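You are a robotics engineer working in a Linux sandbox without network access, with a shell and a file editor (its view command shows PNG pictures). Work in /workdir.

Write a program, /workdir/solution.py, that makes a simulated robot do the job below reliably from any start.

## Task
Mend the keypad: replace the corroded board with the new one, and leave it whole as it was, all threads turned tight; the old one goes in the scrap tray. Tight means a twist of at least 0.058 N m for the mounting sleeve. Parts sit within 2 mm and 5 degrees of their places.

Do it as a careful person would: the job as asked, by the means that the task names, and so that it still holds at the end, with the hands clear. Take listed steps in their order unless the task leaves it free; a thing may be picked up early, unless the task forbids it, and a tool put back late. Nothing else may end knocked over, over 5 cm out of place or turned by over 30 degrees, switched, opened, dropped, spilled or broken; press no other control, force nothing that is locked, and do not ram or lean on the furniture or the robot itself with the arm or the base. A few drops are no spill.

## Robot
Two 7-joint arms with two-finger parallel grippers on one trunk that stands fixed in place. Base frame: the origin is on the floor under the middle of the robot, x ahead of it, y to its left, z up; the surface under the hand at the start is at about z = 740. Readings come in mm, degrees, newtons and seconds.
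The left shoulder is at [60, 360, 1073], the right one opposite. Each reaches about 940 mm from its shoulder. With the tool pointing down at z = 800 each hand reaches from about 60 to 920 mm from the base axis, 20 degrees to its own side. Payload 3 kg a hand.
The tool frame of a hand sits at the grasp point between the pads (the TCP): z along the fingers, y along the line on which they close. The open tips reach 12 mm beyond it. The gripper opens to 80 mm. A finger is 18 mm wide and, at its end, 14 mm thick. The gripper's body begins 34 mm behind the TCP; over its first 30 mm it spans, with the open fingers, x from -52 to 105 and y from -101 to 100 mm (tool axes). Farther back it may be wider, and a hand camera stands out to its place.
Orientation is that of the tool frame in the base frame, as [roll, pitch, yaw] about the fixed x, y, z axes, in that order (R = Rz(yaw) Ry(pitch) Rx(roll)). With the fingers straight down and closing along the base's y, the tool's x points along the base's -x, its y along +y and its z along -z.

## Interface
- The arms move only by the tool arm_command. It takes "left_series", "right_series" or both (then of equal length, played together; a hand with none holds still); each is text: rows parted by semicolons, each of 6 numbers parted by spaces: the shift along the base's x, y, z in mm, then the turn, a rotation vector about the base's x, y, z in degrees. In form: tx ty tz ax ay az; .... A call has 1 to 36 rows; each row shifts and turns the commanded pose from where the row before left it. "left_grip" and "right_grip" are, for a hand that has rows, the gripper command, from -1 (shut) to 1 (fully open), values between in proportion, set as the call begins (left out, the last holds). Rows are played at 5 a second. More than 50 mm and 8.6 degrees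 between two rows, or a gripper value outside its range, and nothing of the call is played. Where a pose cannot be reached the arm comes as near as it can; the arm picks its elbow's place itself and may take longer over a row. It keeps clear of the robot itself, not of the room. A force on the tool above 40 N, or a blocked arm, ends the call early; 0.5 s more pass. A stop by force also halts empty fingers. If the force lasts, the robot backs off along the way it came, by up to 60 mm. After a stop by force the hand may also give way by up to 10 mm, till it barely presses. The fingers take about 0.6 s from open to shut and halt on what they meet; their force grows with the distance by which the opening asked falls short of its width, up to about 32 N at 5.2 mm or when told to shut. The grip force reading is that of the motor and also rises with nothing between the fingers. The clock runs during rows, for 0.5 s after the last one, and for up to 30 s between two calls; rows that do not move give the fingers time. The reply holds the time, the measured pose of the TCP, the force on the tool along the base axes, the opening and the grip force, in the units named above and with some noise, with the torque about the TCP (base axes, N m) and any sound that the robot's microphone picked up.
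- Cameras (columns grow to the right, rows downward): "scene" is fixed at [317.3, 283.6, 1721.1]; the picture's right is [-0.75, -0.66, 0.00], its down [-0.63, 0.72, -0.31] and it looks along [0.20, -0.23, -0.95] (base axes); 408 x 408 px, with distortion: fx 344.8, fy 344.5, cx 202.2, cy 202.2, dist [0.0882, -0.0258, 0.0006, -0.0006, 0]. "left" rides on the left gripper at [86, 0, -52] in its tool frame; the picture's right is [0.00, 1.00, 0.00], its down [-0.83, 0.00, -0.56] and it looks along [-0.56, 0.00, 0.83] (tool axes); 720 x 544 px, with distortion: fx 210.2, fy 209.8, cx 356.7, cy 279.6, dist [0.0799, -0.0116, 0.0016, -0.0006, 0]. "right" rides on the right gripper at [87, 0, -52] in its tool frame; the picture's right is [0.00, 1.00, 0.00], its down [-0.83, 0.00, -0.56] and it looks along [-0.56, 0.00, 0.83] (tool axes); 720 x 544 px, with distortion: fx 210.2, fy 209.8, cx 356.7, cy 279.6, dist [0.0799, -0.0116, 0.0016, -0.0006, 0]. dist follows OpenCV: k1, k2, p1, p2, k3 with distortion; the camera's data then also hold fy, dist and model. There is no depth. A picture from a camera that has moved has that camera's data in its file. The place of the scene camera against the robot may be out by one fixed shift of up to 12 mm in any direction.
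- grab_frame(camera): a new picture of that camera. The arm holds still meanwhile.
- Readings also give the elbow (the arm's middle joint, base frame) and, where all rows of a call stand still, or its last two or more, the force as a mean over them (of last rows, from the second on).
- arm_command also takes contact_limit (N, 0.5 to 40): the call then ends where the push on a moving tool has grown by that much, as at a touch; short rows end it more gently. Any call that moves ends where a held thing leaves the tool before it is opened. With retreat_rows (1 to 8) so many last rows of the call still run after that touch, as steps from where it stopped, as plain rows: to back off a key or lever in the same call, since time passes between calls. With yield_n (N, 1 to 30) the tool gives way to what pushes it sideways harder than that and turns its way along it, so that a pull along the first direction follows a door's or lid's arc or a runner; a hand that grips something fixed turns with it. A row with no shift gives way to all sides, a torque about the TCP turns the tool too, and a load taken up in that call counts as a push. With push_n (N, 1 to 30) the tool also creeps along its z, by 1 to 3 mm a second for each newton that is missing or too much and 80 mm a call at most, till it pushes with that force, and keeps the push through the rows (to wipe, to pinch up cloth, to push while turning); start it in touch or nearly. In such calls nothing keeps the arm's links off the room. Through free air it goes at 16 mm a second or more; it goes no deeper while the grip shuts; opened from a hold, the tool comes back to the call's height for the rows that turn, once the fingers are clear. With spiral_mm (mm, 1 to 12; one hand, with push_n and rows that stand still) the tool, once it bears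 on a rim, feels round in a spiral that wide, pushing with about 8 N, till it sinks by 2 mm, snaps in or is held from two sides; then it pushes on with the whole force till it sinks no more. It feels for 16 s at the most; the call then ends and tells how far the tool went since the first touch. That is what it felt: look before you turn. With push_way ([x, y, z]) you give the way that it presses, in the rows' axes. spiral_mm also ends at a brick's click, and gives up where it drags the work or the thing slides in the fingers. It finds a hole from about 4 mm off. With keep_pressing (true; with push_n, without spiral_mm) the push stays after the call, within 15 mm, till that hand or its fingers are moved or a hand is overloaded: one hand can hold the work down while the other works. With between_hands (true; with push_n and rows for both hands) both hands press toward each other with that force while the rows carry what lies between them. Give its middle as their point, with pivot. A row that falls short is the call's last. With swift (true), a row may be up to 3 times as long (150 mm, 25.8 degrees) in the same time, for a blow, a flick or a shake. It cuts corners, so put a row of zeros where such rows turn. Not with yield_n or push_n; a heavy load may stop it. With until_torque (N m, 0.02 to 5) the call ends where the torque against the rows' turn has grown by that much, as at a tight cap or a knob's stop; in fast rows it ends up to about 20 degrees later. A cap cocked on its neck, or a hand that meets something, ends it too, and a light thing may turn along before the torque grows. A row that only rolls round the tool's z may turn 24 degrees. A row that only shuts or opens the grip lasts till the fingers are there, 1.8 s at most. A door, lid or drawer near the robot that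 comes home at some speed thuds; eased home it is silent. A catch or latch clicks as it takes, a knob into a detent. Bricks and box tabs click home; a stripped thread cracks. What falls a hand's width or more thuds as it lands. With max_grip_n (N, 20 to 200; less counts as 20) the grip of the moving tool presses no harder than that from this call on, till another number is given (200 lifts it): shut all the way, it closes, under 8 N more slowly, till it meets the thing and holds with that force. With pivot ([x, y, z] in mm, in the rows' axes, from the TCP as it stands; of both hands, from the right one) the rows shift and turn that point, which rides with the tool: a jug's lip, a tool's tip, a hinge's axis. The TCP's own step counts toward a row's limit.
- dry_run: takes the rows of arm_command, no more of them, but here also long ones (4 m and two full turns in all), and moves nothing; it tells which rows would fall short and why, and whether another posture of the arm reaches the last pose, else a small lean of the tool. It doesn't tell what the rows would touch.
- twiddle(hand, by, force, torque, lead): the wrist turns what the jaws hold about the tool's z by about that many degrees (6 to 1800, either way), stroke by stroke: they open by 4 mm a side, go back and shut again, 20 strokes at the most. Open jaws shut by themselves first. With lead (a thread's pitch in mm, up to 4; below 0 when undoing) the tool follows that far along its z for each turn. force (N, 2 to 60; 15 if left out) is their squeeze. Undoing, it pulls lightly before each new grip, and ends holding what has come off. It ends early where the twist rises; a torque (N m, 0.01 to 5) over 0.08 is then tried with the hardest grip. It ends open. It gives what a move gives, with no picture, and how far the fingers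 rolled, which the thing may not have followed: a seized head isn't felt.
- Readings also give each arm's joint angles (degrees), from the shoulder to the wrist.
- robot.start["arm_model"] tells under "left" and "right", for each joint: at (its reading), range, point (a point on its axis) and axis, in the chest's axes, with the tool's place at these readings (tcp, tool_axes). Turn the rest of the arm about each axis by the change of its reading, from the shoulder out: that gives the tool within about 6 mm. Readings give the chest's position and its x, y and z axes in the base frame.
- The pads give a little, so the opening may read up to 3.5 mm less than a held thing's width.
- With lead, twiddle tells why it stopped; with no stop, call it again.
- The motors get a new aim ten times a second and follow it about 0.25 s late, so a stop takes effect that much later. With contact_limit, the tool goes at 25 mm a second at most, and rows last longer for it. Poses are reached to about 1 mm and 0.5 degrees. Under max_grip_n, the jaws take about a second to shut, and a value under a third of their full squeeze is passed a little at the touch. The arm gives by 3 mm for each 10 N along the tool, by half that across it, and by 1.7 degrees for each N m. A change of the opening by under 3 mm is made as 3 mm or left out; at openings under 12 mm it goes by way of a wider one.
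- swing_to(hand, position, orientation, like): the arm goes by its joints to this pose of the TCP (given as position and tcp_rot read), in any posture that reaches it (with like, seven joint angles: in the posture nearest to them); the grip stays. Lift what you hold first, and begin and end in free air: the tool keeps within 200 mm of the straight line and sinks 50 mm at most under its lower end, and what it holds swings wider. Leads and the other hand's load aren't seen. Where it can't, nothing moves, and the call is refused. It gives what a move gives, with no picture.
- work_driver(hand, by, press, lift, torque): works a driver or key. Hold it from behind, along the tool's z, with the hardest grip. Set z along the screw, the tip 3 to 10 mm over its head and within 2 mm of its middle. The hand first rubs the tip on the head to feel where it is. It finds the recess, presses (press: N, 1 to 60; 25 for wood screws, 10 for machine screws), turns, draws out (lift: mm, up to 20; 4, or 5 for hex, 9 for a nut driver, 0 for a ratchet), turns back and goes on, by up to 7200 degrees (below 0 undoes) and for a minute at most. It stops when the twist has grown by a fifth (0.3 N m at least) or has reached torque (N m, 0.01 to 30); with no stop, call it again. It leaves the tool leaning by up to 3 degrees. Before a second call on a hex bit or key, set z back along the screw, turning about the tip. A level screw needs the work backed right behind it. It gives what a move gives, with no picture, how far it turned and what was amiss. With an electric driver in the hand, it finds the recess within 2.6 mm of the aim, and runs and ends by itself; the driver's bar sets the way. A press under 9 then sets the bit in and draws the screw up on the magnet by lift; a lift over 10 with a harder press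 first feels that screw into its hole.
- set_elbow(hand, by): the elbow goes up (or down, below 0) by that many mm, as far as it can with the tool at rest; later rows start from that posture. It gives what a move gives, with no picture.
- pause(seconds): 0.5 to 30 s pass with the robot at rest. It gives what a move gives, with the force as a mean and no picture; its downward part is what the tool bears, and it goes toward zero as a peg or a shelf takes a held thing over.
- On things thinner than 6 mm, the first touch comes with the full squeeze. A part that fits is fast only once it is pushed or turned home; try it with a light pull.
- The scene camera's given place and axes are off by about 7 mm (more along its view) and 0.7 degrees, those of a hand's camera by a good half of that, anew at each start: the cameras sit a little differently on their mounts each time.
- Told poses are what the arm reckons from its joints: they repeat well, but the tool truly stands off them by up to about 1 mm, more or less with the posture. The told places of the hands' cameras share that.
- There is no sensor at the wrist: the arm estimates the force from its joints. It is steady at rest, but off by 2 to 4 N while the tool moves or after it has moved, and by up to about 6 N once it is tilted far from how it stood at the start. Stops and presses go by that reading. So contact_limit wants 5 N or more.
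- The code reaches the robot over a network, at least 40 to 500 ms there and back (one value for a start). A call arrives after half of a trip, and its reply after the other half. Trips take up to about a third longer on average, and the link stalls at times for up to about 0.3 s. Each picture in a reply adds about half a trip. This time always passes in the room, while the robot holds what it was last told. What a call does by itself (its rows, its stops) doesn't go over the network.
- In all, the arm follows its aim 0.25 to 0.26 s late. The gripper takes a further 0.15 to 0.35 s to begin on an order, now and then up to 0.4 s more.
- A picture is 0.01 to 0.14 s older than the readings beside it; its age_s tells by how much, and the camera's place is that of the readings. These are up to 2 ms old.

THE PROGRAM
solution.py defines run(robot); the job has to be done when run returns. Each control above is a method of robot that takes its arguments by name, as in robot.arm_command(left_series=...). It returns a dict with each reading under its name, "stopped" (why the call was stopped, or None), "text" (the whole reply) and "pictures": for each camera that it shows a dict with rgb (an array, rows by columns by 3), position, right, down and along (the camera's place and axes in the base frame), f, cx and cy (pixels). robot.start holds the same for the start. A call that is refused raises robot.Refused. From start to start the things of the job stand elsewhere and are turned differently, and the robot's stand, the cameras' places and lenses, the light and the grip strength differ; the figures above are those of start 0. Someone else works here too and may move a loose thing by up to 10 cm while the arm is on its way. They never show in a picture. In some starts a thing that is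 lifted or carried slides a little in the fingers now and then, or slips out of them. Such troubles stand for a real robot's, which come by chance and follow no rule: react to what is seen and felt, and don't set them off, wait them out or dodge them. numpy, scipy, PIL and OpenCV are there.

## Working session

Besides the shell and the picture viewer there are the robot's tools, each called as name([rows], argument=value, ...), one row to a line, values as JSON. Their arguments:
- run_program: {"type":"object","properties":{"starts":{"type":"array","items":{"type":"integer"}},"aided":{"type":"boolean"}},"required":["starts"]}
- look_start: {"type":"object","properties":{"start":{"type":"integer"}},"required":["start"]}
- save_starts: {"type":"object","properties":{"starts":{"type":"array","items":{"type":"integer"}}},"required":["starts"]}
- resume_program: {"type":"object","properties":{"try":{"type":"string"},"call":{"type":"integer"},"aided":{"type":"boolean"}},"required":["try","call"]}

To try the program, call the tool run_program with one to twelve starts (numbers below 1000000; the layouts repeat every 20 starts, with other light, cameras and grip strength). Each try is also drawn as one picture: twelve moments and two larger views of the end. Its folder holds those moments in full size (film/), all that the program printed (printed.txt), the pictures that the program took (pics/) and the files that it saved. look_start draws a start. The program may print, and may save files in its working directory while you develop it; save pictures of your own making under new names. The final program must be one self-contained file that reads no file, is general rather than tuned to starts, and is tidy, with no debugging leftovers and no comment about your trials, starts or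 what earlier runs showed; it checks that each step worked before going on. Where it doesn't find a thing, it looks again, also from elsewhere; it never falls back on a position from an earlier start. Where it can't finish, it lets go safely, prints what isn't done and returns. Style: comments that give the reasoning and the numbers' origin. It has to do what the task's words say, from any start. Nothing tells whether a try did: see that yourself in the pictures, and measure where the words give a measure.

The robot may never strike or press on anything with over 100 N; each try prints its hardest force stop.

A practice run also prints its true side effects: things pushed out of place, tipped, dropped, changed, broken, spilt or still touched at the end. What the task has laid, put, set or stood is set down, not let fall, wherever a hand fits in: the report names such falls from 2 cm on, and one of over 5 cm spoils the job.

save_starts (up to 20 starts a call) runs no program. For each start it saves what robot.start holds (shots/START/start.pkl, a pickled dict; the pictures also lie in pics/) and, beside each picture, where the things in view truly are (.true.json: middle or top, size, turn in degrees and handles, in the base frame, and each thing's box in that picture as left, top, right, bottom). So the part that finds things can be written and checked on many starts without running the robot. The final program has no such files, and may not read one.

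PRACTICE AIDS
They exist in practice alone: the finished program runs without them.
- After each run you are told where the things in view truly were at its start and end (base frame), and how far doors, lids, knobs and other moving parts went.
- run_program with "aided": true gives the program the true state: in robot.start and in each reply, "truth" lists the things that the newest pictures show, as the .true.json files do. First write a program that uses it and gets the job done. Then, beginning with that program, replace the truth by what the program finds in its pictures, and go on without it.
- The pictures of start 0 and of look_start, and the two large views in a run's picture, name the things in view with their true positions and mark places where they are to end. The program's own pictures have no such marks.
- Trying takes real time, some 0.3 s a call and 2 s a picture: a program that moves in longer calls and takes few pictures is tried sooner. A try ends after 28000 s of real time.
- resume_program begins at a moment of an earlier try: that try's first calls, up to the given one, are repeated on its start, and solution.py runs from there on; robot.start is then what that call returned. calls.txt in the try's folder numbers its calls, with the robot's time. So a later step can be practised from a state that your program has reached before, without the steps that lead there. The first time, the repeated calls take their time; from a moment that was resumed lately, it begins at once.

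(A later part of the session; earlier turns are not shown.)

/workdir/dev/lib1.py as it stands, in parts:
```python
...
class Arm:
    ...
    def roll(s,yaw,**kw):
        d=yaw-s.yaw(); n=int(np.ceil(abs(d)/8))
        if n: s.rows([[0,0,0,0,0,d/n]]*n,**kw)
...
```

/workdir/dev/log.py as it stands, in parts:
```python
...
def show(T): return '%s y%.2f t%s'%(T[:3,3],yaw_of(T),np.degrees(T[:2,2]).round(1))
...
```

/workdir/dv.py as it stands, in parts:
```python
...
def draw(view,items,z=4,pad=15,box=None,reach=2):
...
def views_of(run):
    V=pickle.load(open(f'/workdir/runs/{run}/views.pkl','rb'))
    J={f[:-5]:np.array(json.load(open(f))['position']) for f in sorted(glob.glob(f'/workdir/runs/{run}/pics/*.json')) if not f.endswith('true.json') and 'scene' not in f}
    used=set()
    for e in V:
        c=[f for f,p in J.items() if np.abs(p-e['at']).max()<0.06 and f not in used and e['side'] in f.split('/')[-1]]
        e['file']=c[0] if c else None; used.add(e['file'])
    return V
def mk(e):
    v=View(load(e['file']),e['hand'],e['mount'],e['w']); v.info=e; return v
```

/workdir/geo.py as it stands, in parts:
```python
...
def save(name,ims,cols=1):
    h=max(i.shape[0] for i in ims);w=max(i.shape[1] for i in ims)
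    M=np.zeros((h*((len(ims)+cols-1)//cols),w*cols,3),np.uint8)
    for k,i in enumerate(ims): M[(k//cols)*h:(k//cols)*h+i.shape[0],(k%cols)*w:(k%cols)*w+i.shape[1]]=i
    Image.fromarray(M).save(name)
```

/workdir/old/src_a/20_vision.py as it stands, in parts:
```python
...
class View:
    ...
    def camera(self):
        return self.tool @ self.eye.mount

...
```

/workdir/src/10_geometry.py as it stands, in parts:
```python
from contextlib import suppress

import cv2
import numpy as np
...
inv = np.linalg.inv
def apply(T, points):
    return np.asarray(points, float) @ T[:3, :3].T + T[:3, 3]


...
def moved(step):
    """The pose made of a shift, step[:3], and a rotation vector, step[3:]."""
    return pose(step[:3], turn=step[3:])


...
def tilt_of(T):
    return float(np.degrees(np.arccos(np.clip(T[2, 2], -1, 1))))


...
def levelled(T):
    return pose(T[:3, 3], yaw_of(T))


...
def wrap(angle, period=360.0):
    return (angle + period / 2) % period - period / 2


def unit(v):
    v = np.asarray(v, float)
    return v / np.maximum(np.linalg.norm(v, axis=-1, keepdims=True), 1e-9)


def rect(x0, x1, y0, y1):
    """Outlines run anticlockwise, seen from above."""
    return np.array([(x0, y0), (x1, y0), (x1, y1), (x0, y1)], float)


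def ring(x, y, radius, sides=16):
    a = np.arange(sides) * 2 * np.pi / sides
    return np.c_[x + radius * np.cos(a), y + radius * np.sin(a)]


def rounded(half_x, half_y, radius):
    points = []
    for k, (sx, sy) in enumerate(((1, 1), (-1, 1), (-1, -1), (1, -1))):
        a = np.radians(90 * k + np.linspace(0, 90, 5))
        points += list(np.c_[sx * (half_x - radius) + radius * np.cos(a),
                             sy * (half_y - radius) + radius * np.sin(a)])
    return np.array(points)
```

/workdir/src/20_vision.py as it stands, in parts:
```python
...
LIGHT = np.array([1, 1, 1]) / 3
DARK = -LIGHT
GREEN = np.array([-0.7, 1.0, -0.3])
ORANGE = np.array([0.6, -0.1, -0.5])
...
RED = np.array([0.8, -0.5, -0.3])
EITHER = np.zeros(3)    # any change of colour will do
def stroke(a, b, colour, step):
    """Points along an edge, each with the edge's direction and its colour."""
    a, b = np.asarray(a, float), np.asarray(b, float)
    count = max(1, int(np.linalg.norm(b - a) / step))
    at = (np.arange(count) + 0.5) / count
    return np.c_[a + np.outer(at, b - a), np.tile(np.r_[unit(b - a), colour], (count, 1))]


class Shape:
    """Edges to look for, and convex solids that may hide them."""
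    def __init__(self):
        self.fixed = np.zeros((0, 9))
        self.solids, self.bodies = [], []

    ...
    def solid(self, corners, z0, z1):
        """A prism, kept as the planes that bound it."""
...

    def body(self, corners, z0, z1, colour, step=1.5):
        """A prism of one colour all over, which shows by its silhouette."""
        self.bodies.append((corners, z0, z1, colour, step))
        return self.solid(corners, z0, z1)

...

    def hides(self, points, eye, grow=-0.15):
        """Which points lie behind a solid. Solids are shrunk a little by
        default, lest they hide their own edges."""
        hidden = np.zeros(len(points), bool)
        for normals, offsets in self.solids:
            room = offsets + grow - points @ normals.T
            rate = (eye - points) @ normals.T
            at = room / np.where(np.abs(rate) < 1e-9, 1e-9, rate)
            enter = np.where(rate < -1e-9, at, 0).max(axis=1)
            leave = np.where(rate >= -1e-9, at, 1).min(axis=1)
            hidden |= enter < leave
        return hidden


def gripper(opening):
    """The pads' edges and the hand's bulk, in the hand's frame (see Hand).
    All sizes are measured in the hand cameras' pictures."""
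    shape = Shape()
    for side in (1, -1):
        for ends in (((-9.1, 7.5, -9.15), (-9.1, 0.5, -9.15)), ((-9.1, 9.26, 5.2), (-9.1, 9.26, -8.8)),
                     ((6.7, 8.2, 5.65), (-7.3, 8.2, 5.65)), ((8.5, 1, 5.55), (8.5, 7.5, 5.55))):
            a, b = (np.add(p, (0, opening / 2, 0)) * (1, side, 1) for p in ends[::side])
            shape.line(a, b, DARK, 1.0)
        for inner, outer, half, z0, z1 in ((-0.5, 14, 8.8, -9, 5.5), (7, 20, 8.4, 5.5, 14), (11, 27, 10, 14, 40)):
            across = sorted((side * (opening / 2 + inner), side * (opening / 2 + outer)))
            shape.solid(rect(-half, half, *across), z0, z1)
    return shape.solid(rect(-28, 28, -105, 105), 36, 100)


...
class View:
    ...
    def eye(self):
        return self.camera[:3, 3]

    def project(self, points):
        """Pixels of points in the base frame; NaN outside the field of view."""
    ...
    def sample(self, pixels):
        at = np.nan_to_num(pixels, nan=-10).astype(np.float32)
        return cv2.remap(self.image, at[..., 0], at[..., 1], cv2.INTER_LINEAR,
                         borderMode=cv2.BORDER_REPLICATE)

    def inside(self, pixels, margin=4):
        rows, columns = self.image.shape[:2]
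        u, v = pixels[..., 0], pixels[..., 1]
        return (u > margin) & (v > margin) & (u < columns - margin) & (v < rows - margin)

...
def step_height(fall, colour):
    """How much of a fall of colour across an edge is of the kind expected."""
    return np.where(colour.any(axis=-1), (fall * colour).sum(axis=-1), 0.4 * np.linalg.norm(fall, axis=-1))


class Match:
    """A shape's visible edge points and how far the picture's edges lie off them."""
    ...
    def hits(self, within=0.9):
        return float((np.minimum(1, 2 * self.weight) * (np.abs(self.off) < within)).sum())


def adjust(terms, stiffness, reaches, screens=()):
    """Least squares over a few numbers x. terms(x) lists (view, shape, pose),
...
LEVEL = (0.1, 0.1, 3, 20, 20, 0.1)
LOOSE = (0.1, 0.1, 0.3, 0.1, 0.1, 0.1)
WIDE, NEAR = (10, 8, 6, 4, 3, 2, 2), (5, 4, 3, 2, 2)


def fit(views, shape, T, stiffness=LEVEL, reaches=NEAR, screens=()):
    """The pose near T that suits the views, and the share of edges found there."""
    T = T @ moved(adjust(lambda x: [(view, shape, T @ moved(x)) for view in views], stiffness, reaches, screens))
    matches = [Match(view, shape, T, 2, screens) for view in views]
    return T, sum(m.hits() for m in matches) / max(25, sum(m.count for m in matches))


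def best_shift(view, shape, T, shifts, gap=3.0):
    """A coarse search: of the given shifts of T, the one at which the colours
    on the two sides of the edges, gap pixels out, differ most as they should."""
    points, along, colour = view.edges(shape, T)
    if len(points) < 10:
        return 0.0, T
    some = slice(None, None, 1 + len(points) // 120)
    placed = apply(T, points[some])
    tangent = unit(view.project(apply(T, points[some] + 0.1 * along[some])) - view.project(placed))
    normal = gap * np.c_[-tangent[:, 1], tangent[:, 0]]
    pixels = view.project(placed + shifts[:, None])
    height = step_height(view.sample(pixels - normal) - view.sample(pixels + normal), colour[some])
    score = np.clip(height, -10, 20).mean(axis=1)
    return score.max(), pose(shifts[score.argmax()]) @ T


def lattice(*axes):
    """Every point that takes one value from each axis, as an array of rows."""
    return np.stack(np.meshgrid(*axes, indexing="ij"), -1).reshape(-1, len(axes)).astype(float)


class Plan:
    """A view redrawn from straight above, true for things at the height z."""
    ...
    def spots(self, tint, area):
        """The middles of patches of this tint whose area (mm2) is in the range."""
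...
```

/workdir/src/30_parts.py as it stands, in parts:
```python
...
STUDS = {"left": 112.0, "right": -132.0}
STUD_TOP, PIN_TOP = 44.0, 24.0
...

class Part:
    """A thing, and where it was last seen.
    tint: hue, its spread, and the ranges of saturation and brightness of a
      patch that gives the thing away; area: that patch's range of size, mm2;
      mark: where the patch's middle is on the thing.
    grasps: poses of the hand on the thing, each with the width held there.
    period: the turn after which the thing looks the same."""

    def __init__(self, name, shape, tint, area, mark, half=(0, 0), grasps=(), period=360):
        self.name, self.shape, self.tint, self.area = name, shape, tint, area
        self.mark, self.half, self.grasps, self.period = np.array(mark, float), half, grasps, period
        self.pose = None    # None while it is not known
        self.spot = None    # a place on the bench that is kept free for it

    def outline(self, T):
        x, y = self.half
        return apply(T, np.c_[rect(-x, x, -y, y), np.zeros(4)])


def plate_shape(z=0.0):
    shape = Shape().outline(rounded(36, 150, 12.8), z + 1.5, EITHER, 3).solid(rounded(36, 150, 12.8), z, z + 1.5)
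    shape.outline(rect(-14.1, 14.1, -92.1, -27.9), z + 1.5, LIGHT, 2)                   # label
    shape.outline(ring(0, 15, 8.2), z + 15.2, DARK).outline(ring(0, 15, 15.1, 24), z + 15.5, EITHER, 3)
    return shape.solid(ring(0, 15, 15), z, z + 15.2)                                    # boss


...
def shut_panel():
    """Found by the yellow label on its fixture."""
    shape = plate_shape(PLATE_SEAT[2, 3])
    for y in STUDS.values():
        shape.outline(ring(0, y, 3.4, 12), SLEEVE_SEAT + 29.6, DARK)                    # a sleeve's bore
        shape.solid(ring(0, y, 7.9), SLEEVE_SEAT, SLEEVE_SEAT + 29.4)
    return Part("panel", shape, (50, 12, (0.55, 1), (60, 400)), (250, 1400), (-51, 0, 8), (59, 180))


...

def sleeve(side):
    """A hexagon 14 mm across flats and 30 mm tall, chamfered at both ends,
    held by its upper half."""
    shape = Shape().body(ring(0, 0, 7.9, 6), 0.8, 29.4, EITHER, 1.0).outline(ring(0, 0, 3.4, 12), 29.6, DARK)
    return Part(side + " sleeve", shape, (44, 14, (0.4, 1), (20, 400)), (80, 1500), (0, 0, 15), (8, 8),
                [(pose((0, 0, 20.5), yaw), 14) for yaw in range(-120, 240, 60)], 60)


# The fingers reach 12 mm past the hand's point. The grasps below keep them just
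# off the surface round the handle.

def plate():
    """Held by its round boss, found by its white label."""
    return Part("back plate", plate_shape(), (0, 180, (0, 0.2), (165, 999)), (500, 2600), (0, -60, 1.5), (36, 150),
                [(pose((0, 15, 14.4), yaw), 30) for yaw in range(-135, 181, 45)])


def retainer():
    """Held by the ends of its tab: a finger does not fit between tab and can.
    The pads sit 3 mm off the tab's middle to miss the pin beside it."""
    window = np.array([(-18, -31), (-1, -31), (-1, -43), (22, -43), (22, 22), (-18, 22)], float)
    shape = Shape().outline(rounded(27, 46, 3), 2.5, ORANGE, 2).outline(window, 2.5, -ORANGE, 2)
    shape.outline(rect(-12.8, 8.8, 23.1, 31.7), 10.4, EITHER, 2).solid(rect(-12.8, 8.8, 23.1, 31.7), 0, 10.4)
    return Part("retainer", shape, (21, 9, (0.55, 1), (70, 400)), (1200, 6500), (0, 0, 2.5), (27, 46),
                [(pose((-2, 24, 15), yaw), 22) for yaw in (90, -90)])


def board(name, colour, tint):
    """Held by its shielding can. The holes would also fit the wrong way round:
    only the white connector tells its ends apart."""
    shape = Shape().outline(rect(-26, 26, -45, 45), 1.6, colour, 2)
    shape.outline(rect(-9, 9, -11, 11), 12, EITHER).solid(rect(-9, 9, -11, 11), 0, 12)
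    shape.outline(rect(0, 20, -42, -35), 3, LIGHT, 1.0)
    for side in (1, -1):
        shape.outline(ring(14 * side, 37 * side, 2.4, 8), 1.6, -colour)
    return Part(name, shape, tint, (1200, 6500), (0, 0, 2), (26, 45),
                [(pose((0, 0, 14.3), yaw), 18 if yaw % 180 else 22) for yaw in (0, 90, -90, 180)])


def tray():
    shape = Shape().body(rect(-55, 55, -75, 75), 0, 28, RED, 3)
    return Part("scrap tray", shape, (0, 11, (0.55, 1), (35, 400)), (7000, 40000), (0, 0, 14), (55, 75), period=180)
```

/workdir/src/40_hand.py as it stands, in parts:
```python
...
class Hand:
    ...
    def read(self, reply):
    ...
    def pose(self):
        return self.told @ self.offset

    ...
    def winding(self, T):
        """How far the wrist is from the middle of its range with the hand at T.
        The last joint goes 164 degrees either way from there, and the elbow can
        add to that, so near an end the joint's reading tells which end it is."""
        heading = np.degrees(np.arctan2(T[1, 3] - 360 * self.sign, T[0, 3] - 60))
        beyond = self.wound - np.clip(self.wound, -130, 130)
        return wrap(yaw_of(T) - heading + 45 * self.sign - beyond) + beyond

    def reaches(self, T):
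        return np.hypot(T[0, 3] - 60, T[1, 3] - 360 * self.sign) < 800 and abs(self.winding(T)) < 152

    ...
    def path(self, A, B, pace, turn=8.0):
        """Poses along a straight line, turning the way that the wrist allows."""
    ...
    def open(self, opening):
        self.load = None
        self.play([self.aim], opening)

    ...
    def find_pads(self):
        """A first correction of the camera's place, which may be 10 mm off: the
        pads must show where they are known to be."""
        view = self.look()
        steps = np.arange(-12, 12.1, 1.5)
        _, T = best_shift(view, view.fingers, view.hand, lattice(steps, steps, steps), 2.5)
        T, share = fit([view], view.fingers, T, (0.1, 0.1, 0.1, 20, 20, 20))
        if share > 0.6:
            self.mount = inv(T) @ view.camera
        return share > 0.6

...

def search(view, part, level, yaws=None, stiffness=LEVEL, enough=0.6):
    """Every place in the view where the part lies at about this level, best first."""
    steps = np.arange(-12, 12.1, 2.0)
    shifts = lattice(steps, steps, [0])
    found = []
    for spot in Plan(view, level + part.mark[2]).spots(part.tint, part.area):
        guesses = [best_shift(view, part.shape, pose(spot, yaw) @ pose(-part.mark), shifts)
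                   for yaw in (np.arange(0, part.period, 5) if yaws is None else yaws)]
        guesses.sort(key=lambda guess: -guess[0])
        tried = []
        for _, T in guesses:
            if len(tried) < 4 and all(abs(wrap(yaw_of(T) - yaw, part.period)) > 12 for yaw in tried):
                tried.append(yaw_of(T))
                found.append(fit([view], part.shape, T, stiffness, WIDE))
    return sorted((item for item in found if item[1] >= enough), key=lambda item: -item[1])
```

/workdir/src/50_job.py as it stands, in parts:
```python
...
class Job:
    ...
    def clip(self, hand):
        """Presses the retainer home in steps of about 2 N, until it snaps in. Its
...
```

View /workdir/tmp_a.png

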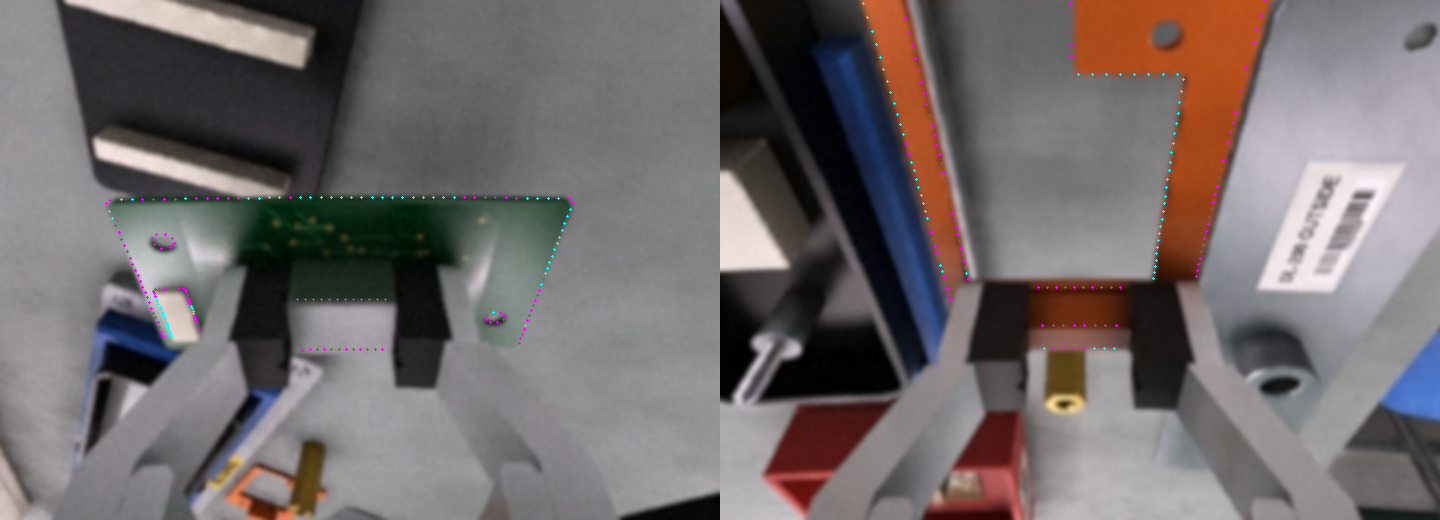

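```bash
cd /workdir && cat > t26.py <<'EOF'
from dv import *
import re,collections
from multiprocessing import Pool
P={'left sleeve':sleeve('l'),'right sleeve':sleeve('r'),'back plate':plate(),'retainer':retainer(),'new board':board('n',GREEN,None),'corroded board':board('o',EITHER,None)}
def parse(s):
    m=re.match(r'\[([^\]]*)\] y(\S+) t\[([^\]]*)\]',s); p=[float(x) for x in m[1].split()]; t=[float(x) for x in m[3].split()]
    return pose(p,turn=(-t[1],t[0],0))@pose(yaw=float(m[2]))
def items(run):
    L=open(f'runs/{run}/log.txt').read().split('\n'); k=None
    for l in L:
        m=re.match(r'\d+ look (\d+)',l)
        if m: k=int(m[1])
        m=re.match(r'\s+## hold (.*) was (.*) now (.*)',l)
        if m: yield 'hold',k,m[1],parse(m[2]),parse(m[3])
        m=re.match(r'\s+## recognise (.*) exp (.*) got (\[.*)',l)
        if m and m[1] in P: yield 'rec',k,m[1],parse(m[2]),parse(m[3])
def one(run):
    V=views_of(run); out=[]
    for kind,k,name,A,B in items(run):
        if V[k]['file'] is None: continue
        v=mk(V[k]); T=v.hand@B if kind=='hold' else B
        m=Match(v,P[name].shape,T,2); m3=Match(v,P[name].shape,T,3)
        bad=max(Match(v,P[name].shape,pose(d)@T,3).hits(1.8)/max(25,m3.count) for d in ((5,0,0),(-5,0,0),(0,5,0),(0,-5,0)))
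        out.append((kind,name.split()[-1] if 'sleeve' in name else name,m.hits()/max(25,m.count),m3.hits(1.8)/max(25,m3.count),bad,run,k))
    return out
if __name__=='__main__':
    runs=sorted(os.path.basename(p) for p in glob.glob('runs/01[47]_*') if not p.endswith(('t34','t23')))
    R=sum(Pool(4).map(one,runs),[]); G=collections.defaultdict(list)
    for r in R: G[r[:2]].append(r[2:])
    for g,v in sorted(G.items()):
        a=np.array([x[:3] for x in v]); w=v[a[:,0].argmin()]
        print(g,len(v),'0.9px',np.percentile(a[:,0],[0,5,50]),'1.8px',np.percentile(a[:,1],[0,5,50]),'5mm off',np.percentile(a[:,2],[50,100]),w[3:])
EOF
nproc; time python t26.py
```

```text
2
('hold', 'back plate') 88 0.9px [0.51 0.55 0.75] 1.8px [0.64 0.69 0.86] 5mm off [0.64 0.71] ('014_start0', 25)
('hold', 'corroded board') 54 0.9px [0.6  0.62 0.76] 1.8px [0.77 0.81 0.91] 5mm off [0.5  0.62] ('017_start37', 38)
('hold', 'new board') 46 0.9px [0.38 0.64 0.74] 1.8px [0.6  0.81 0.88] 5mm off [0.42 0.53] ('017_start35', 46)
('hold', 'retainer') 91 0.9px [0.31 0.55 0.68] 1.8px [0.56 0.7  0.82] 5mm off [0.53 0.66] ('017_start39', 50)
('hold', 'sleeve') 175 0.9px [0.44 0.73 0.85] 1.8px [0.76 0.88 0.97] 5mm off [0.67 1.03] ('014_start4', 20)
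('rec', 'back plate') 88 0.9px [0.71 0.74 0.83] 1.8px [0.81 0.85 0.93] 5mm off [0.65 0.69] ('014_start6', 27)
('rec', 'corroded board') 44 0.9px [0.73 0.75 0.9 ] 1.8px [0.82 0.87 0.97] 5mm off [0.53 0.61] ('014_start10', 36)
('rec', 'new board') 47 0.9px [0.73 0.75 0.86] 1.8px [0.83 0.91 0.95] 5mm off [0.42 0.5 ] ('017_start25', 48)
('rec', 'retainer') 115 0.9px [0.84 0.88 0.92] 1.8px [0.9  0.91 0.95] 5mm off [0.57 0.6 ] ('017_start35', 31)
('rec', 'sleeve') 263 0.9px [0.71 0.84 0.9 ] 1.8px [0.8  0.93 0.98] 5mm off [0.73 0.84] ('017_start35', 69)
real	0m17.632s
user	0m33.126s
sys	0m1.074s
```

```bash
cd /workdir && cp -r src old/src_017 && python - <<'EOF'
p='src/20_vision.py'; s=open(p).read()
def rep(a,b):
    global s
    assert s.count(a)==1,(s.count(a),a); s=s.replace(a,b)
rep('''        self.solids, self.bodies = [], []''','''        self.solids, self.rims = [], []''')
a=s.index('    def body(self'); b=s.index('    def hides(self')
s=s[:a]+'''    def walls(self, half_x, half_y, thickness, top):
        for side in (1, -1):
            self.solid(rect(*sorted((side * half_x, side * (half_x - thickness))), -half_y, half_y), 0, top)
            self.solid(rect(-half_x, half_x, *sorted((side * half_y, side * (half_y - thickness)))), 0, top)
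        return self

    def rim(self, corners, z0, z1, colour, step=1.5):
        """The sides of a prism, which show by their silhouette; clockwise for a hole."""
        self.rims.append((corners, z0, z1, colour, step))
        return self

    def edges(self, eye):
        """Points, directions and colours of the edges as seen from eye."""
        found = [self.fixed]
        for corners, z0, z1, colour, step in self.rims:
            ends = np.roll(corners, -1, axis=0)
            side, sight = ends - corners, eye[:2] - corners
            fronts = side[:, 1] * sight[:, 0] > side[:, 0] * sight[:, 1]
            # The silhouette runs wherever a face that is seen meets one that is not.
            for a, b, front, then in zip(corners, ends, fronts, np.roll(fronts, -1)):
                for start, end, seen in (((*a, z0), (*b, z0), eye[2] < z0), ((*b, z1), (*a, z1), eye[2] > z1),
                                         ((*b, z0), (*b, z1), then)):
                    if front != seen and np.linalg.norm(np.subtract(end, start)) > step:
                        found.append(stroke(*((start, end) if front else (end, start)), colour, step))
        found = np.vstack(found)
        return found[:, :3], found[:, 3:6], found[:, 6:]

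    def clearance(self, points):
        """How far the points keep outside the solids; below 0 if one is inside."""
        return min((points @ normals.T - offsets).max(axis=1).min() for normals, offsets in self.solids)

'''+s[b:]
rep('''def gripper(opening):''','''class Turned:
    """A shape that lies in another attitude, T."""

    def __init__(self, shape, T):
        self.shape, self.T = shape, T

    def edges(self, eye):
        points, along, colour = self.shape.edges(apply(inv(self.T), eye))
        return apply(self.T, points), along @ self.T[:3, :3].T, colour

    def hides(self, points, eye, *grow):
        return self.shape.hides(apply(inv(self.T), points), apply(inv(self.T), eye), *grow)


def gripper(opening):''')
open(p,'w').write(s)
p='src/30_parts.py'; s=open(p).read()
rep('''Shape().body(ring(0, 0, 7.9, 6), 0.8, 29.4, EITHER, 1.0).outline(ring(0, 0, 3.4, 12), 29.6, DARK)''','''Shape().rim(ring(0, 0, 7.9, 6), 0.8, 29.4, EITHER, 1.0).solid(ring(0, 0, 7.9, 6), 0.8, 29.4)
    shape.outline(ring(0, 0, 3.4, 12), 29.6, DARK)''')
rep('''Shape().body(rect(-55, 55, -75, 75), 0, 28, RED, 3)''','''Shape().rim(rect(-55, 55, -75, 75), 0, 28, RED, 3).walls(55, 75, 3, 28)''')
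open(p,'w').write(s)
EOF
cat > t27.py <<'EOF'
from t26 import *
name=sys.argv[1]; ims=[]
for run in sys.argv[2:]:
    V=views_of(run)
    for kind,k,n,A,B in items(run):
        if kind=='hold' and n==name:
            v=mk(V[k]); T=v.hand@B; T,q=fit([v],P[n].shape,T,LOOSE,NEAR); print(run,k,q,show(inv(v.hand)@T))
            ims.append(draw(v,[(P[n].shape,T)],z=2 if name!='back plate' else 1,box=(180,60,540,480) if name!='back plate' else (0,130,720,480))); break
Image.fromarray(np.vstack([np.hstack(ims[i:i+2]) for i in range(0,len(ims),2)])).save('tmp_a.png')
EOF
python t27.py 'back plate' 014_start0 014_start6 017_start35 017_start39
```

```text
014_start0 25 0.5159339369276759 [ -0.15 -15.05 -14.07] yaw 0.03 tilt [-0.   0.1]
014_start6 25 0.73426150575196 [  0.67 -15.17 -14.15] yaw 0.08 tilt [ 0.2 -0.2]
017_start35 25 0.5901192957600846 [ -0.32 -15.32 -13.72] yaw 0.02 tilt [0.1 0.1]
017_start39 25 0.6178205680421895 [  0.43 -15.13 -14.02] yaw 0.15 tilt [0.2 0.1]
```

View /workdir/tmp_a.png

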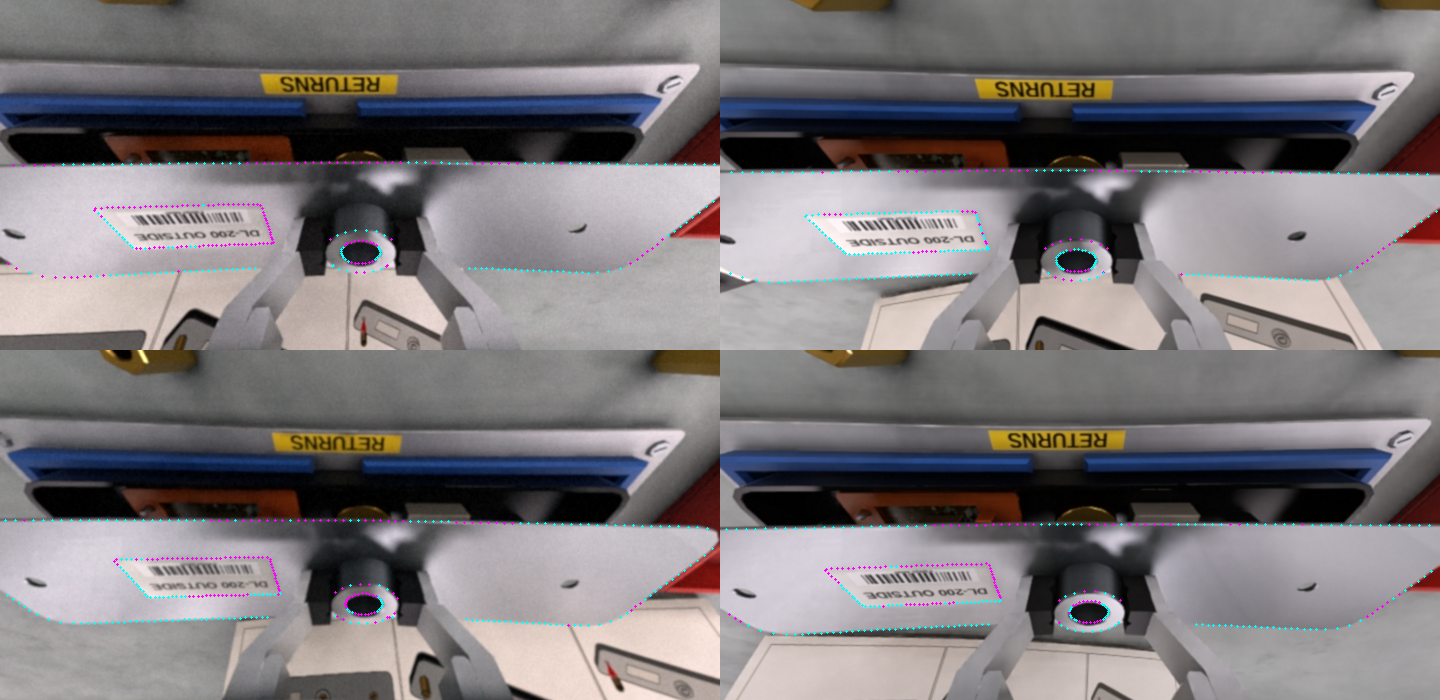

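```bash
cd /workdir && cat > t28.py <<'EOF'
from t26 import *
def ret(hx=27,hy=46,t=2.5,w0=-18,w1=22,w2=22,w3=-31,w4=-1,w5=-43,t0=-12.8,t1=8.8,t2=23.1,t3=31.7,th=10.4,hr=2.4):
    window=np.array([(w0,w3),(w4,w3),(w4,w5),(w1,w5),(w1,w2),(w0,w2)],float)
    s=Shape().rim(rounded(hx,hy,3),0,t,ORANGE,2).rim(window[::-1],0,t,ORANGE,2)
    s.outline(rect(t0,t1,t2,t3),th,EITHER,2).solid(rect(t0,t1,t2,t3),0,th)
    for k in (1,-1): s.outline(ring(14*k,37*k,hr,8),t,-ORANGE)
    return s
def brd(col):
  def f(hx=26,hy=45,t=1.6,cx=9,cy=11,ch=12,k0=0,k1=20,k2=-42,k3=-35,kh=3,hr=2.4):
    s=Shape().rim(rect(-hx,hx,-hy,hy),0,t,col,2)
    s.outline(rect(-cx,cx,-cy,cy),ch,EITHER).solid(rect(-cx,cx,-cy,cy),0,ch)
    s.outline(rect(k0,k1,k2,k3),kh,LIGHT,1.0)
    for k in (1,-1): s.outline(ring(14*k,37*k,hr,8),t,-col)
    return s
  return f
def plt(hx=36,hy=150,r=12.8,t=1.5,lx=14.1,l0=-92.1,l1=-27.9,br=8.2,bo=15.1,bh=15.2,hr=3.3):
    s=Shape().rim(rounded(hx,hy,r),0,t,EITHER,3).solid(rounded(hx,hy,r),0,t)
    s.outline(rect(-lx,lx,l0,l1),t,LIGHT,4)
    s.outline(ring(0,15,br),bh,DARK).outline(ring(0,15,bo,24),bh,EITHER,3).solid(ring(0,15,15),0,bh)
    for y in STUDS.values(): s.outline(ring(0,y,hr,8),t,EITHER)
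    return s
M={'retainer':ret,'new board':brd(GREEN),'new board E':brd(EITHER),'corroded board':brd(EITHER),'back plate':plt}
def data(name,step=3):
    D=[]
    for run in sorted(os.path.basename(p) for p in glob.glob('runs/01[47]_*') if not p.endswith(('t34','t23'))):
        V=views_of(run)
        D+=[(kind,V[k],B) for kind,k,n,A,B in items(run) if n==name and V[k]['file']]
    D=D[::step]; out=[]
    for kind,e,B in D: v=mk(e); out.append([kind,v,v.hand@B if kind=='hold' else B])
    return out
def refit(D,s):
    for d in D: d[2]=fit([d[1]],s,d[2],(0.3,0.3,0.5,1,1,0.3),(3,2,2))[0]
def shares(D,s,w=0.9,r=2): return np.array([(lambda m:m.hits(w)/max(25,m.count))(Match(v,s,T,r)) for _,v,T in D])
def soft(D,s):
    q=[]
    for _,v,T in D:
        m=Match(v,s,T,2); q.append((np.minimum(1,2*m.weight)*np.exp(-(m.off/0.7)**2)).sum()/max(25,m.count))
    return np.mean(q)
def rep(D,s,tag):
    h=np.array([d[0]=='hold' for d in D]); a=shares(D,s); b=shares(D,s,1.8,3)
    print(tag,'hold',np.percentile(a[h],[0,10,50]),np.percentile(b[h],[0,10,50]),'rec',np.percentile(a[~h],[0,10,50]),flush=True)
def go(key):
    import inspect
    name=key.replace(' E',''); f=M[key]; D=data(name,3 if 'board' in name else 5); par={k:v.default for k,v in inspect.signature(f).parameters.items()}
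    refit(D,P[name].shape); rep(D,P[name].shape,key+' old'); refit(D,f()); rep(D,f(),key+' new')
    for it in range(2):
        best=soft(D,f(**par))
        for k in par:
            for d in (0.3,-0.3):
                ok=False
                while True:
                    q=soft(D,f(**{**par,k:par[k]+d}))
                    if q<best+0.001: break
                    best=q; par[k]=round(par[k]+d,2); ok=True
                if ok: break
        refit(D,f(**par))
    rep(D,f(**par),key+' tuned'); print(key,par)
if __name__=='__main__': Pool(2).map(go,sys.argv[1:],1)
EOF
time python t28.py retainer 'new board' 'new board E' 'corroded board' 'back plate' | sort
```

```text
back plate new hold [0.65 0.66 0.78] [0.75 0.82 0.89] rec [0.75 0.78 0.84]
back plate old hold [0.55 0.67 0.76] [0.72 0.76 0.88] rec [0.81 0.81 0.86]
back plate tuned hold [0.66 0.67 0.79] [0.76 0.81 0.89] rec [0.77 0.79 0.83]
back plate {'hx': 36, 'hy': 150, 'r': 12.2, 't': 1.5, 'lx': 14.1, 'l0': -92.1, 'l1': -27.9, 'br': 8.2, 'bo': 15.4, 'bh': 15.2, 'hr': 3.6}
corroded board new hold [0.51 0.71 0.8 ] [0.73 0.84 0.94] rec [0.77 0.77 0.88]
corroded board old hold [0.57 0.67 0.81] [0.82 0.84 0.91] rec [0.84 0.87 0.94]
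corroded board tuned hold [0.78 0.79 0.85] [0.82 0.84 0.94] rec [0.78 0.8  0.89]
corroded board {'hx': 26, 'hy': 45, 't': 1.6, 'cx': 9, 'cy': 11, 'ch': 12, 'k0': -0.3, 'k1': 20, 'k2': -42, 'k3': -35.3, 'kh': 3, 'hr': 2.7}
new board E new hold [0.68 0.7  0.83] [0.85 0.88 0.94] rec [0.78 0.81 0.89]
new board E old hold [0.5  0.65 0.71] [0.61 0.84 0.87] rec [0.8  0.83 0.87]
new board E tuned hold [0.68 0.73 0.83] [0.87 0.9  0.95] rec [0.79 0.82 0.89]
new board E {'hx': 26, 'hy': 45, 't': 1.6, 'cx': 9, 'cy': 11, 'ch': 12, 'k0': 0, 'k1': 20, 'k2': -42, 'k3': -35, 'kh': 3, 'hr': 2.7}
new board new hold [0.61 0.68 0.8 ] [0.72 0.84 0.94] rec [0.73 0.77 0.86]
new board old hold [0.5  0.65 0.71] [0.61 0.84 0.87] rec [0.8  0.83 0.87]
new board tuned hold [0.65 0.66 0.8 ] [0.72 0.85 0.94] rec [0.7  0.77 0.87]
new board {'hx': 26, 'hy': 45, 't': 1.6, 'cx': 9, 'cy': 11, 'ch': 12, 'k0': 0, 'k1': 20, 'k2': -42, 'k3': -35, 'kh': 3, 'hr': 2.7}
retainer new hold [0.7  0.73 0.8 ] [0.77 0.8  0.89] rec [0.61 0.65 0.69]
retainer old hold [0.54 0.58 0.68] [0.63 0.76 0.81] rec [0.84 0.87 0.91]
retainer tuned hold [0.73 0.75 0.81] [0.87 0.9  0.93] rec [0.78 0.81 0.83]
retainer {'hx': 27, 'hy': 46, 't': 2.5, 'w0': -18.3, 'w1': 22.6, 'w2': 22, 'w3': -31, 'w4': -1, 'w5': -43, 't0': -12.8, 't1': 8.5, 't2': 23.1, 't3': 31.7, 'th': 10.4, 'hr': 2.4}
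real	0m16.784s
user	0m30.169s
sys	0m0.379s
```

```bash
cd /workdir && cat > t29.py <<'EOF'
from t28 import *
NEW={'retainer':[ret(),ret(w0=-18.3,w1=22.6,t1=8.5)],'new board':[brd(GREEN)(hr=2.7)],'corroded board':[brd(EITHER)(hr=2.7)],'back plate':[plt(r=12.5,hr=3.5,bo=15.3)]}
def go(name):
    out=[[] for _ in range(1+len(NEW[name]))]
    for run in sorted(os.path.basename(p) for p in glob.glob('runs/01[47]_*') if not p.endswith(('t34','t23'))):
        V=views_of(run); I=[i for i in items(run) if i[2]==name]
        for a,b in zip(I,I[1:]):
            if a[0]=='rec' and b[0]=='hold' and V[a[1]]['file'] and V[b[1]]['file']:
                va,vb=mk(V[a[1]]),mk(V[b[1]])
                for o,s in zip(out,[P[name].shape]+NEW[name]):
                    T=fit([va],s,a[4],LOOSE,WIDE)[0]; T=fit([va],s,levelled(T) if tilt_of(T)<2 else T,LEVEL,NEAR)[0]
                    held=b[3]@inv(a[4])@T
                    x=adjust(lambda x:[(vb,s,vb.hand@moved(x)@held)],(0.5,1.5,0.5,1.5,0.4,1.0),WIDE)
                    o.append(np.r_[x,(inv(a[4])@T)[:3,3]])
    for o in out: o=np.array(o); print(name,len(o),'mean',o.mean(0),'sd',o[:,:6].std(0))
Pool(2).map(go,list(NEW),1)
EOF
time python t29.py | sort -s -k1,1
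```

```text
back plate 44 mean [-0.07 -0.15  0.13 -0.01  0.22 -0.02 -0.    0.   -0.  ] sd [0.29 0.11 0.3  0.12 0.22 0.17]
back plate 44 mean [ 0.07 -0.35  0.22  0.03  0.64  0.14  0.5   0.17 -0.18] sd [0.4  0.25 0.31 0.13 0.27 0.32]
corroded board 22 mean [-0.97  0.06  0.4   0.05 -0.54  0.36  0.   -0.   -0.  ] sd [0.76 0.15 0.22 0.23 1.19 0.37]
corroded board 22 mean [-0.39 -0.09  0.28  0.27 -0.19  0.22  0.16  0.   -0.01] sd [0.86 0.12 0.28 0.26 0.78 0.36]
new board 24 mean [-0.39  0.04  0.11 -0.01 -0.53 -0.2  -0.   -0.   -0.  ] sd [0.78 0.14 0.42 0.19 0.62 0.3 ]
new board 24 mean [ 0.33  0.03  0.09  0.02 -0.32 -0.12  0.4   0.06 -0.14] sd [0.72 0.13 0.27 0.18 0.38 0.33]
retainer 46 mean [-0.16 -0.09  0.22  0.13  0.11  0.02  0.    0.   -0.  ] sd [0.92 0.31 0.47 0.16 0.43 0.29]
retainer 46 mean [-0.01  0.09  0.14 -0.04  0.11  0.04  0.01  0.19 -0.06] sd [0.91 0.15 0.54 0.16 1.43 0.3 ]
retainer 46 mean [ 0.08  0.01 -0.02  0.04  0.03 -0.01  0.01  0.15 -0.02] sd [0.89 0.17 0.58 0.15 1.3  0.28]
real	0m13.968s
user	0m23.423s
sys	0m0.252s
```

```bash
cd /workdir && python - <<'EOF'
def rep(a,b):
    global s
    assert s.count(a)==1,(s.count(a),a); s=s.replace(a,b)
def between(a,b,new):
    global s
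    i=s.index(a); j=s.index(b,i) if b else len(s); s=s[:i]+new+s[j:]
# ---------------- vision
p='src/20_vision.py'; s=open(p).read()
between('def best_shift(','def lattice(','''def best_shift(views, shape, T, shifts, gap=3.0, screens=()):
    """A coarse search: of the given shifts of T, the one at which the colours
    on the two sides of the edges, gap pixels out, differ most as they should."""
    score = np.zeros(len(shifts))
    for view in views:
        points, along, colour = view.edges(shape, T, screens)
        if len(points) < 10:
            continue
        some = slice(None, None, 1 + len(points) // 120)
        placed = apply(T, points[some])
        tangent = unit(view.project(apply(T, points[some] + 0.1 * along[some])) - view.project(placed))
        normal = gap * np.c_[-tangent[:, 1], tangent[:, 0]]
        pixels = view.project(placed + shifts[:, None])
        height = step_height(view.sample(pixels - normal) - view.sample(pixels + normal), colour[some])
        score += np.clip(height, -10, 20).mean(axis=1)
    return score.max(), pose(shifts[score.argmax()]) @ T


''')
rep('''LOOSE = (0.1, 0.1, 0.3, 0.1, 0.1, 0.1)
''','''LOOSE = (0.1, 0.1, 0.3, 0.1, 0.1, 0.1)
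NO_ROLL = (0.1, 0.1, 0.3, 20, 0.1, 0.1)
''')
open(p,'w').write(s)
# ---------------- parts
p='src/30_parts.py'; s=open(p).read()
between('class Part:','def plate_shape','''class Part:
    """A thing, and where it was last seen.
    cues: patches of colour that give it away. Each has a tint (hue, its spread,
      and the ranges of saturation and brightness), a range of size in mm2, and
      the place of its middle on the thing.
    half: half its length and width. period: the turn after which it looks the same.
    grasps: poses of the hand on it, each with the width held there.
    give: how freely it may lie."""

    def __init__(self, name, shape, cues, half, grasps=(), period=360, give=LOOSE):
        self.name, self.shape, self.cues, self.half = name, shape, cues, half
        self.grasps, self.period, self.give = grasps, period, give
        self.pose = None    # None while it is not known
        self.spot = None    # a place on the bench that is kept free for it
        self.tried = None   # the grasp that it was last taken by

    def outline(self, T):
        x, y = self.half
        return apply(T, np.c_[rect(-x, x, -y, y), np.zeros(4)])


''')
rep('''z + 1.5, LIGHT, 2)                   # label''','''z + 1.5, LIGHT, 3)                   # label''')
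rep('''Part("panel", shape, (50, 12, (0.55, 1), (60, 400)), (250, 1400), (-51, 0, 8), (59, 180))''',
    '''Part("panel", shape, [((50, 12, (0.55, 1), (60, 400)), (250, 1400), (-51, 0, 8))], (59, 180), give=LEVEL)''')
between('def sleeve(side):','# The fingers reach','''def fixture_shape():
    """What a hand must keep out of: the fixture, the housing in it, hub, box and studs."""
    shape = Shape().solid(rect(-59, 59, -180, 180), 0, 8).walls(45, 159, 7, 19).walls(36, 150, 3, 28)
    shape.solid(ring(0, 15, 20), 0, 25).solid(rect(-14, 14, 42, 78), 0, 25)
    for y in STUDS.values():
        shape.solid(ring(0, y, 7, 8), 0, 28).solid(ring(0, y, 3.5, 8), 0, STUD_TOP)
    return shape


FIXTURE = fixture_shape()
BRASS = (44, 14, (0.4, 1), (20, 400))


def sleeve_shape():
    """A hexagon 14 mm across flats and 30 mm tall, chamfered at both ends."""
    shape = Shape().rim(ring(0, 0, 7.9, 6), 0.8, 29.4, EITHER, 1.0).solid(ring(0, 0, 7.9, 6), 0.8, 29.4)
    return shape.outline(ring(0, 0, 3.4, 12), 29.6, DARK).outline(ring(0, 0, 3.4, 12)[::-1], 0.6, DARK)


def sleeve(side):
    """Held by its upper half."""
    return Part(side + " sleeve", sleeve_shape(), [(BRASS, (80, 1500), (0, 0, 15))], (8, 8),
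                [(pose((0, 0, 20.5), yaw), 14) for yaw in range(-120, 240, 60)], 60)


def toppled_sleeve():
    """A sleeve that lies on a flat, along x. It is held by its corners, near the
    end that faces the camera."""
    lying = pose((0, 0, 7), turn=(0, -90, 0)) @ pose((0, 0, -15), 30)
    return Part("toppled sleeve", Turned(sleeve_shape(), lying), [(BRASS, (80, 1500), (0, 0, 8))], (15, 8),
                [(pose(yaw=yaw) @ pose((-6, 0, 12)), 15) for yaw in (0, 180)], 180, NO_ROLL)


''')
between('def plate():','def retainer','''def plate():
    """Held by its round boss. Found by its white label, or in glare by the boss's bore."""
    cues = [((0, 180, (0, 0.2), (165, 999)), (500, 2600), (0, -60, 1.5)),
            ((0, 180, (0, 1), (0, 35)), (100, 400), (0, 15, 15))]
    return Part("back plate", plate_shape(), cues, (36, 150),
                [(pose((0, 15, 14.4), yaw), 30) for yaw in range(-135, 181, 45)])


''')
rep('''(21, 9, (0.55, 1), (70, 400)), (1200, 6500), (0, 0, 2.5), (27, 46),''','''[((21, 9, (0.55, 1), (70, 400)), (1200, 6500), (0, 0, 2.5))], (27, 46),''')
rep('''Shape().outline(rect(-26, 26, -45, 45), 1.6, colour, 2)''','''Shape().rim(rect(-26, 26, -45, 45), 0, 1.6, colour, 2)''')
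rep('''37 * side, 2.4, 8)''','''37 * side, 2.7, 8)''')
rep('''tint, (1200, 6500), (0, 0, 2), (26, 45),''','''[(tint, (1200, 6500), (0, 0, 2))], (26, 45),''')
rep('''(0, 11, (0.55, 1), (35, 400)), (7000, 40000), (0, 0, 14), (55, 75), period=180)''','''[((0, 11, (0.55, 1), (35, 400)), (7000, 40000), (0, 0, 14))], (55, 75),
                period=180, give=LEVEL)''')
open(p,'w').write(s)
# ---------------- hand
p='src/40_hand.py'; s=open(p).read()
rep('best_shift(view, view.fingers','best_shift([view], view.fingers')
rep('''        return np.hypot(T[0, 3] - 60, T[1, 3] - 360 * self.sign) < 800 and abs(self.winding(T)) < 152''',
'''        x, y, _ = apply(T, (0, 0, 250))     # the wrist
        return np.hypot(x - 60, y - 360 * self.sign) < 800 and abs(self.winding(T)) < 152''')
between('def search(',None,'''def search(views, part, levels, yaws=None, screens=()):
    """Every pose of the part that the views show at about one of these levels,
    with its share of edges found, best first."""
    steps = np.arange(-12, 12.1, 2.0)
    shifts = lattice(steps, steps, [0])
    # A flat part may lean on something by more than a fit takes up.
    leans = [(22, 0, 0), (-22, 0, 0), (0, 22, 0), (0, -22, 0), (0, 40, 0), (0, -40, 0), (8, 0, 0), (-8, 0, 0)]
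    leans = [(0, 0, 0)] + (leans if part.give == LOOSE else [])
    guesses = []
    for (tint, area, mark), level in product(part.cues, levels):
        for spot in Plan(views[0], level + mark[2]).spots(tint, area):
            def guess(yaw, lean=(0, 0, 0)):
                T = pose(spot, yaw) @ pose(turn=lean) @ inv(pose(mark))
                return best_shift(views, part.shape, T, shifts, screens=screens)
            turns = []
            for yaw in sorted(np.arange(0, part.period, 5) if yaws is None else yaws, key=lambda yaw: -guess(yaw)[0]):
                if len(turns) < 4 and all(abs(wrap(yaw - other, part.period)) > 12 for other in turns):
                    turns.append(yaw)
            guesses += [guess(yaw, lean) for yaw in turns for lean in leans]
    guesses.sort(key=lambda item: -item[0])
    return sorted((fit(views, part.shape, T, part.give, WIDE, screens) for _, T in guesses[:20]),
                  key=lambda item: -item[1])
''')
open(p,'w').write(s)
p='src/10_geometry.py'; s=open(p).read()
rep('from contextlib import suppress\n','from contextlib import suppress\nfrom itertools import product\n')
open(p,'w').write(s)
EOF
```

```text
(no output)
```

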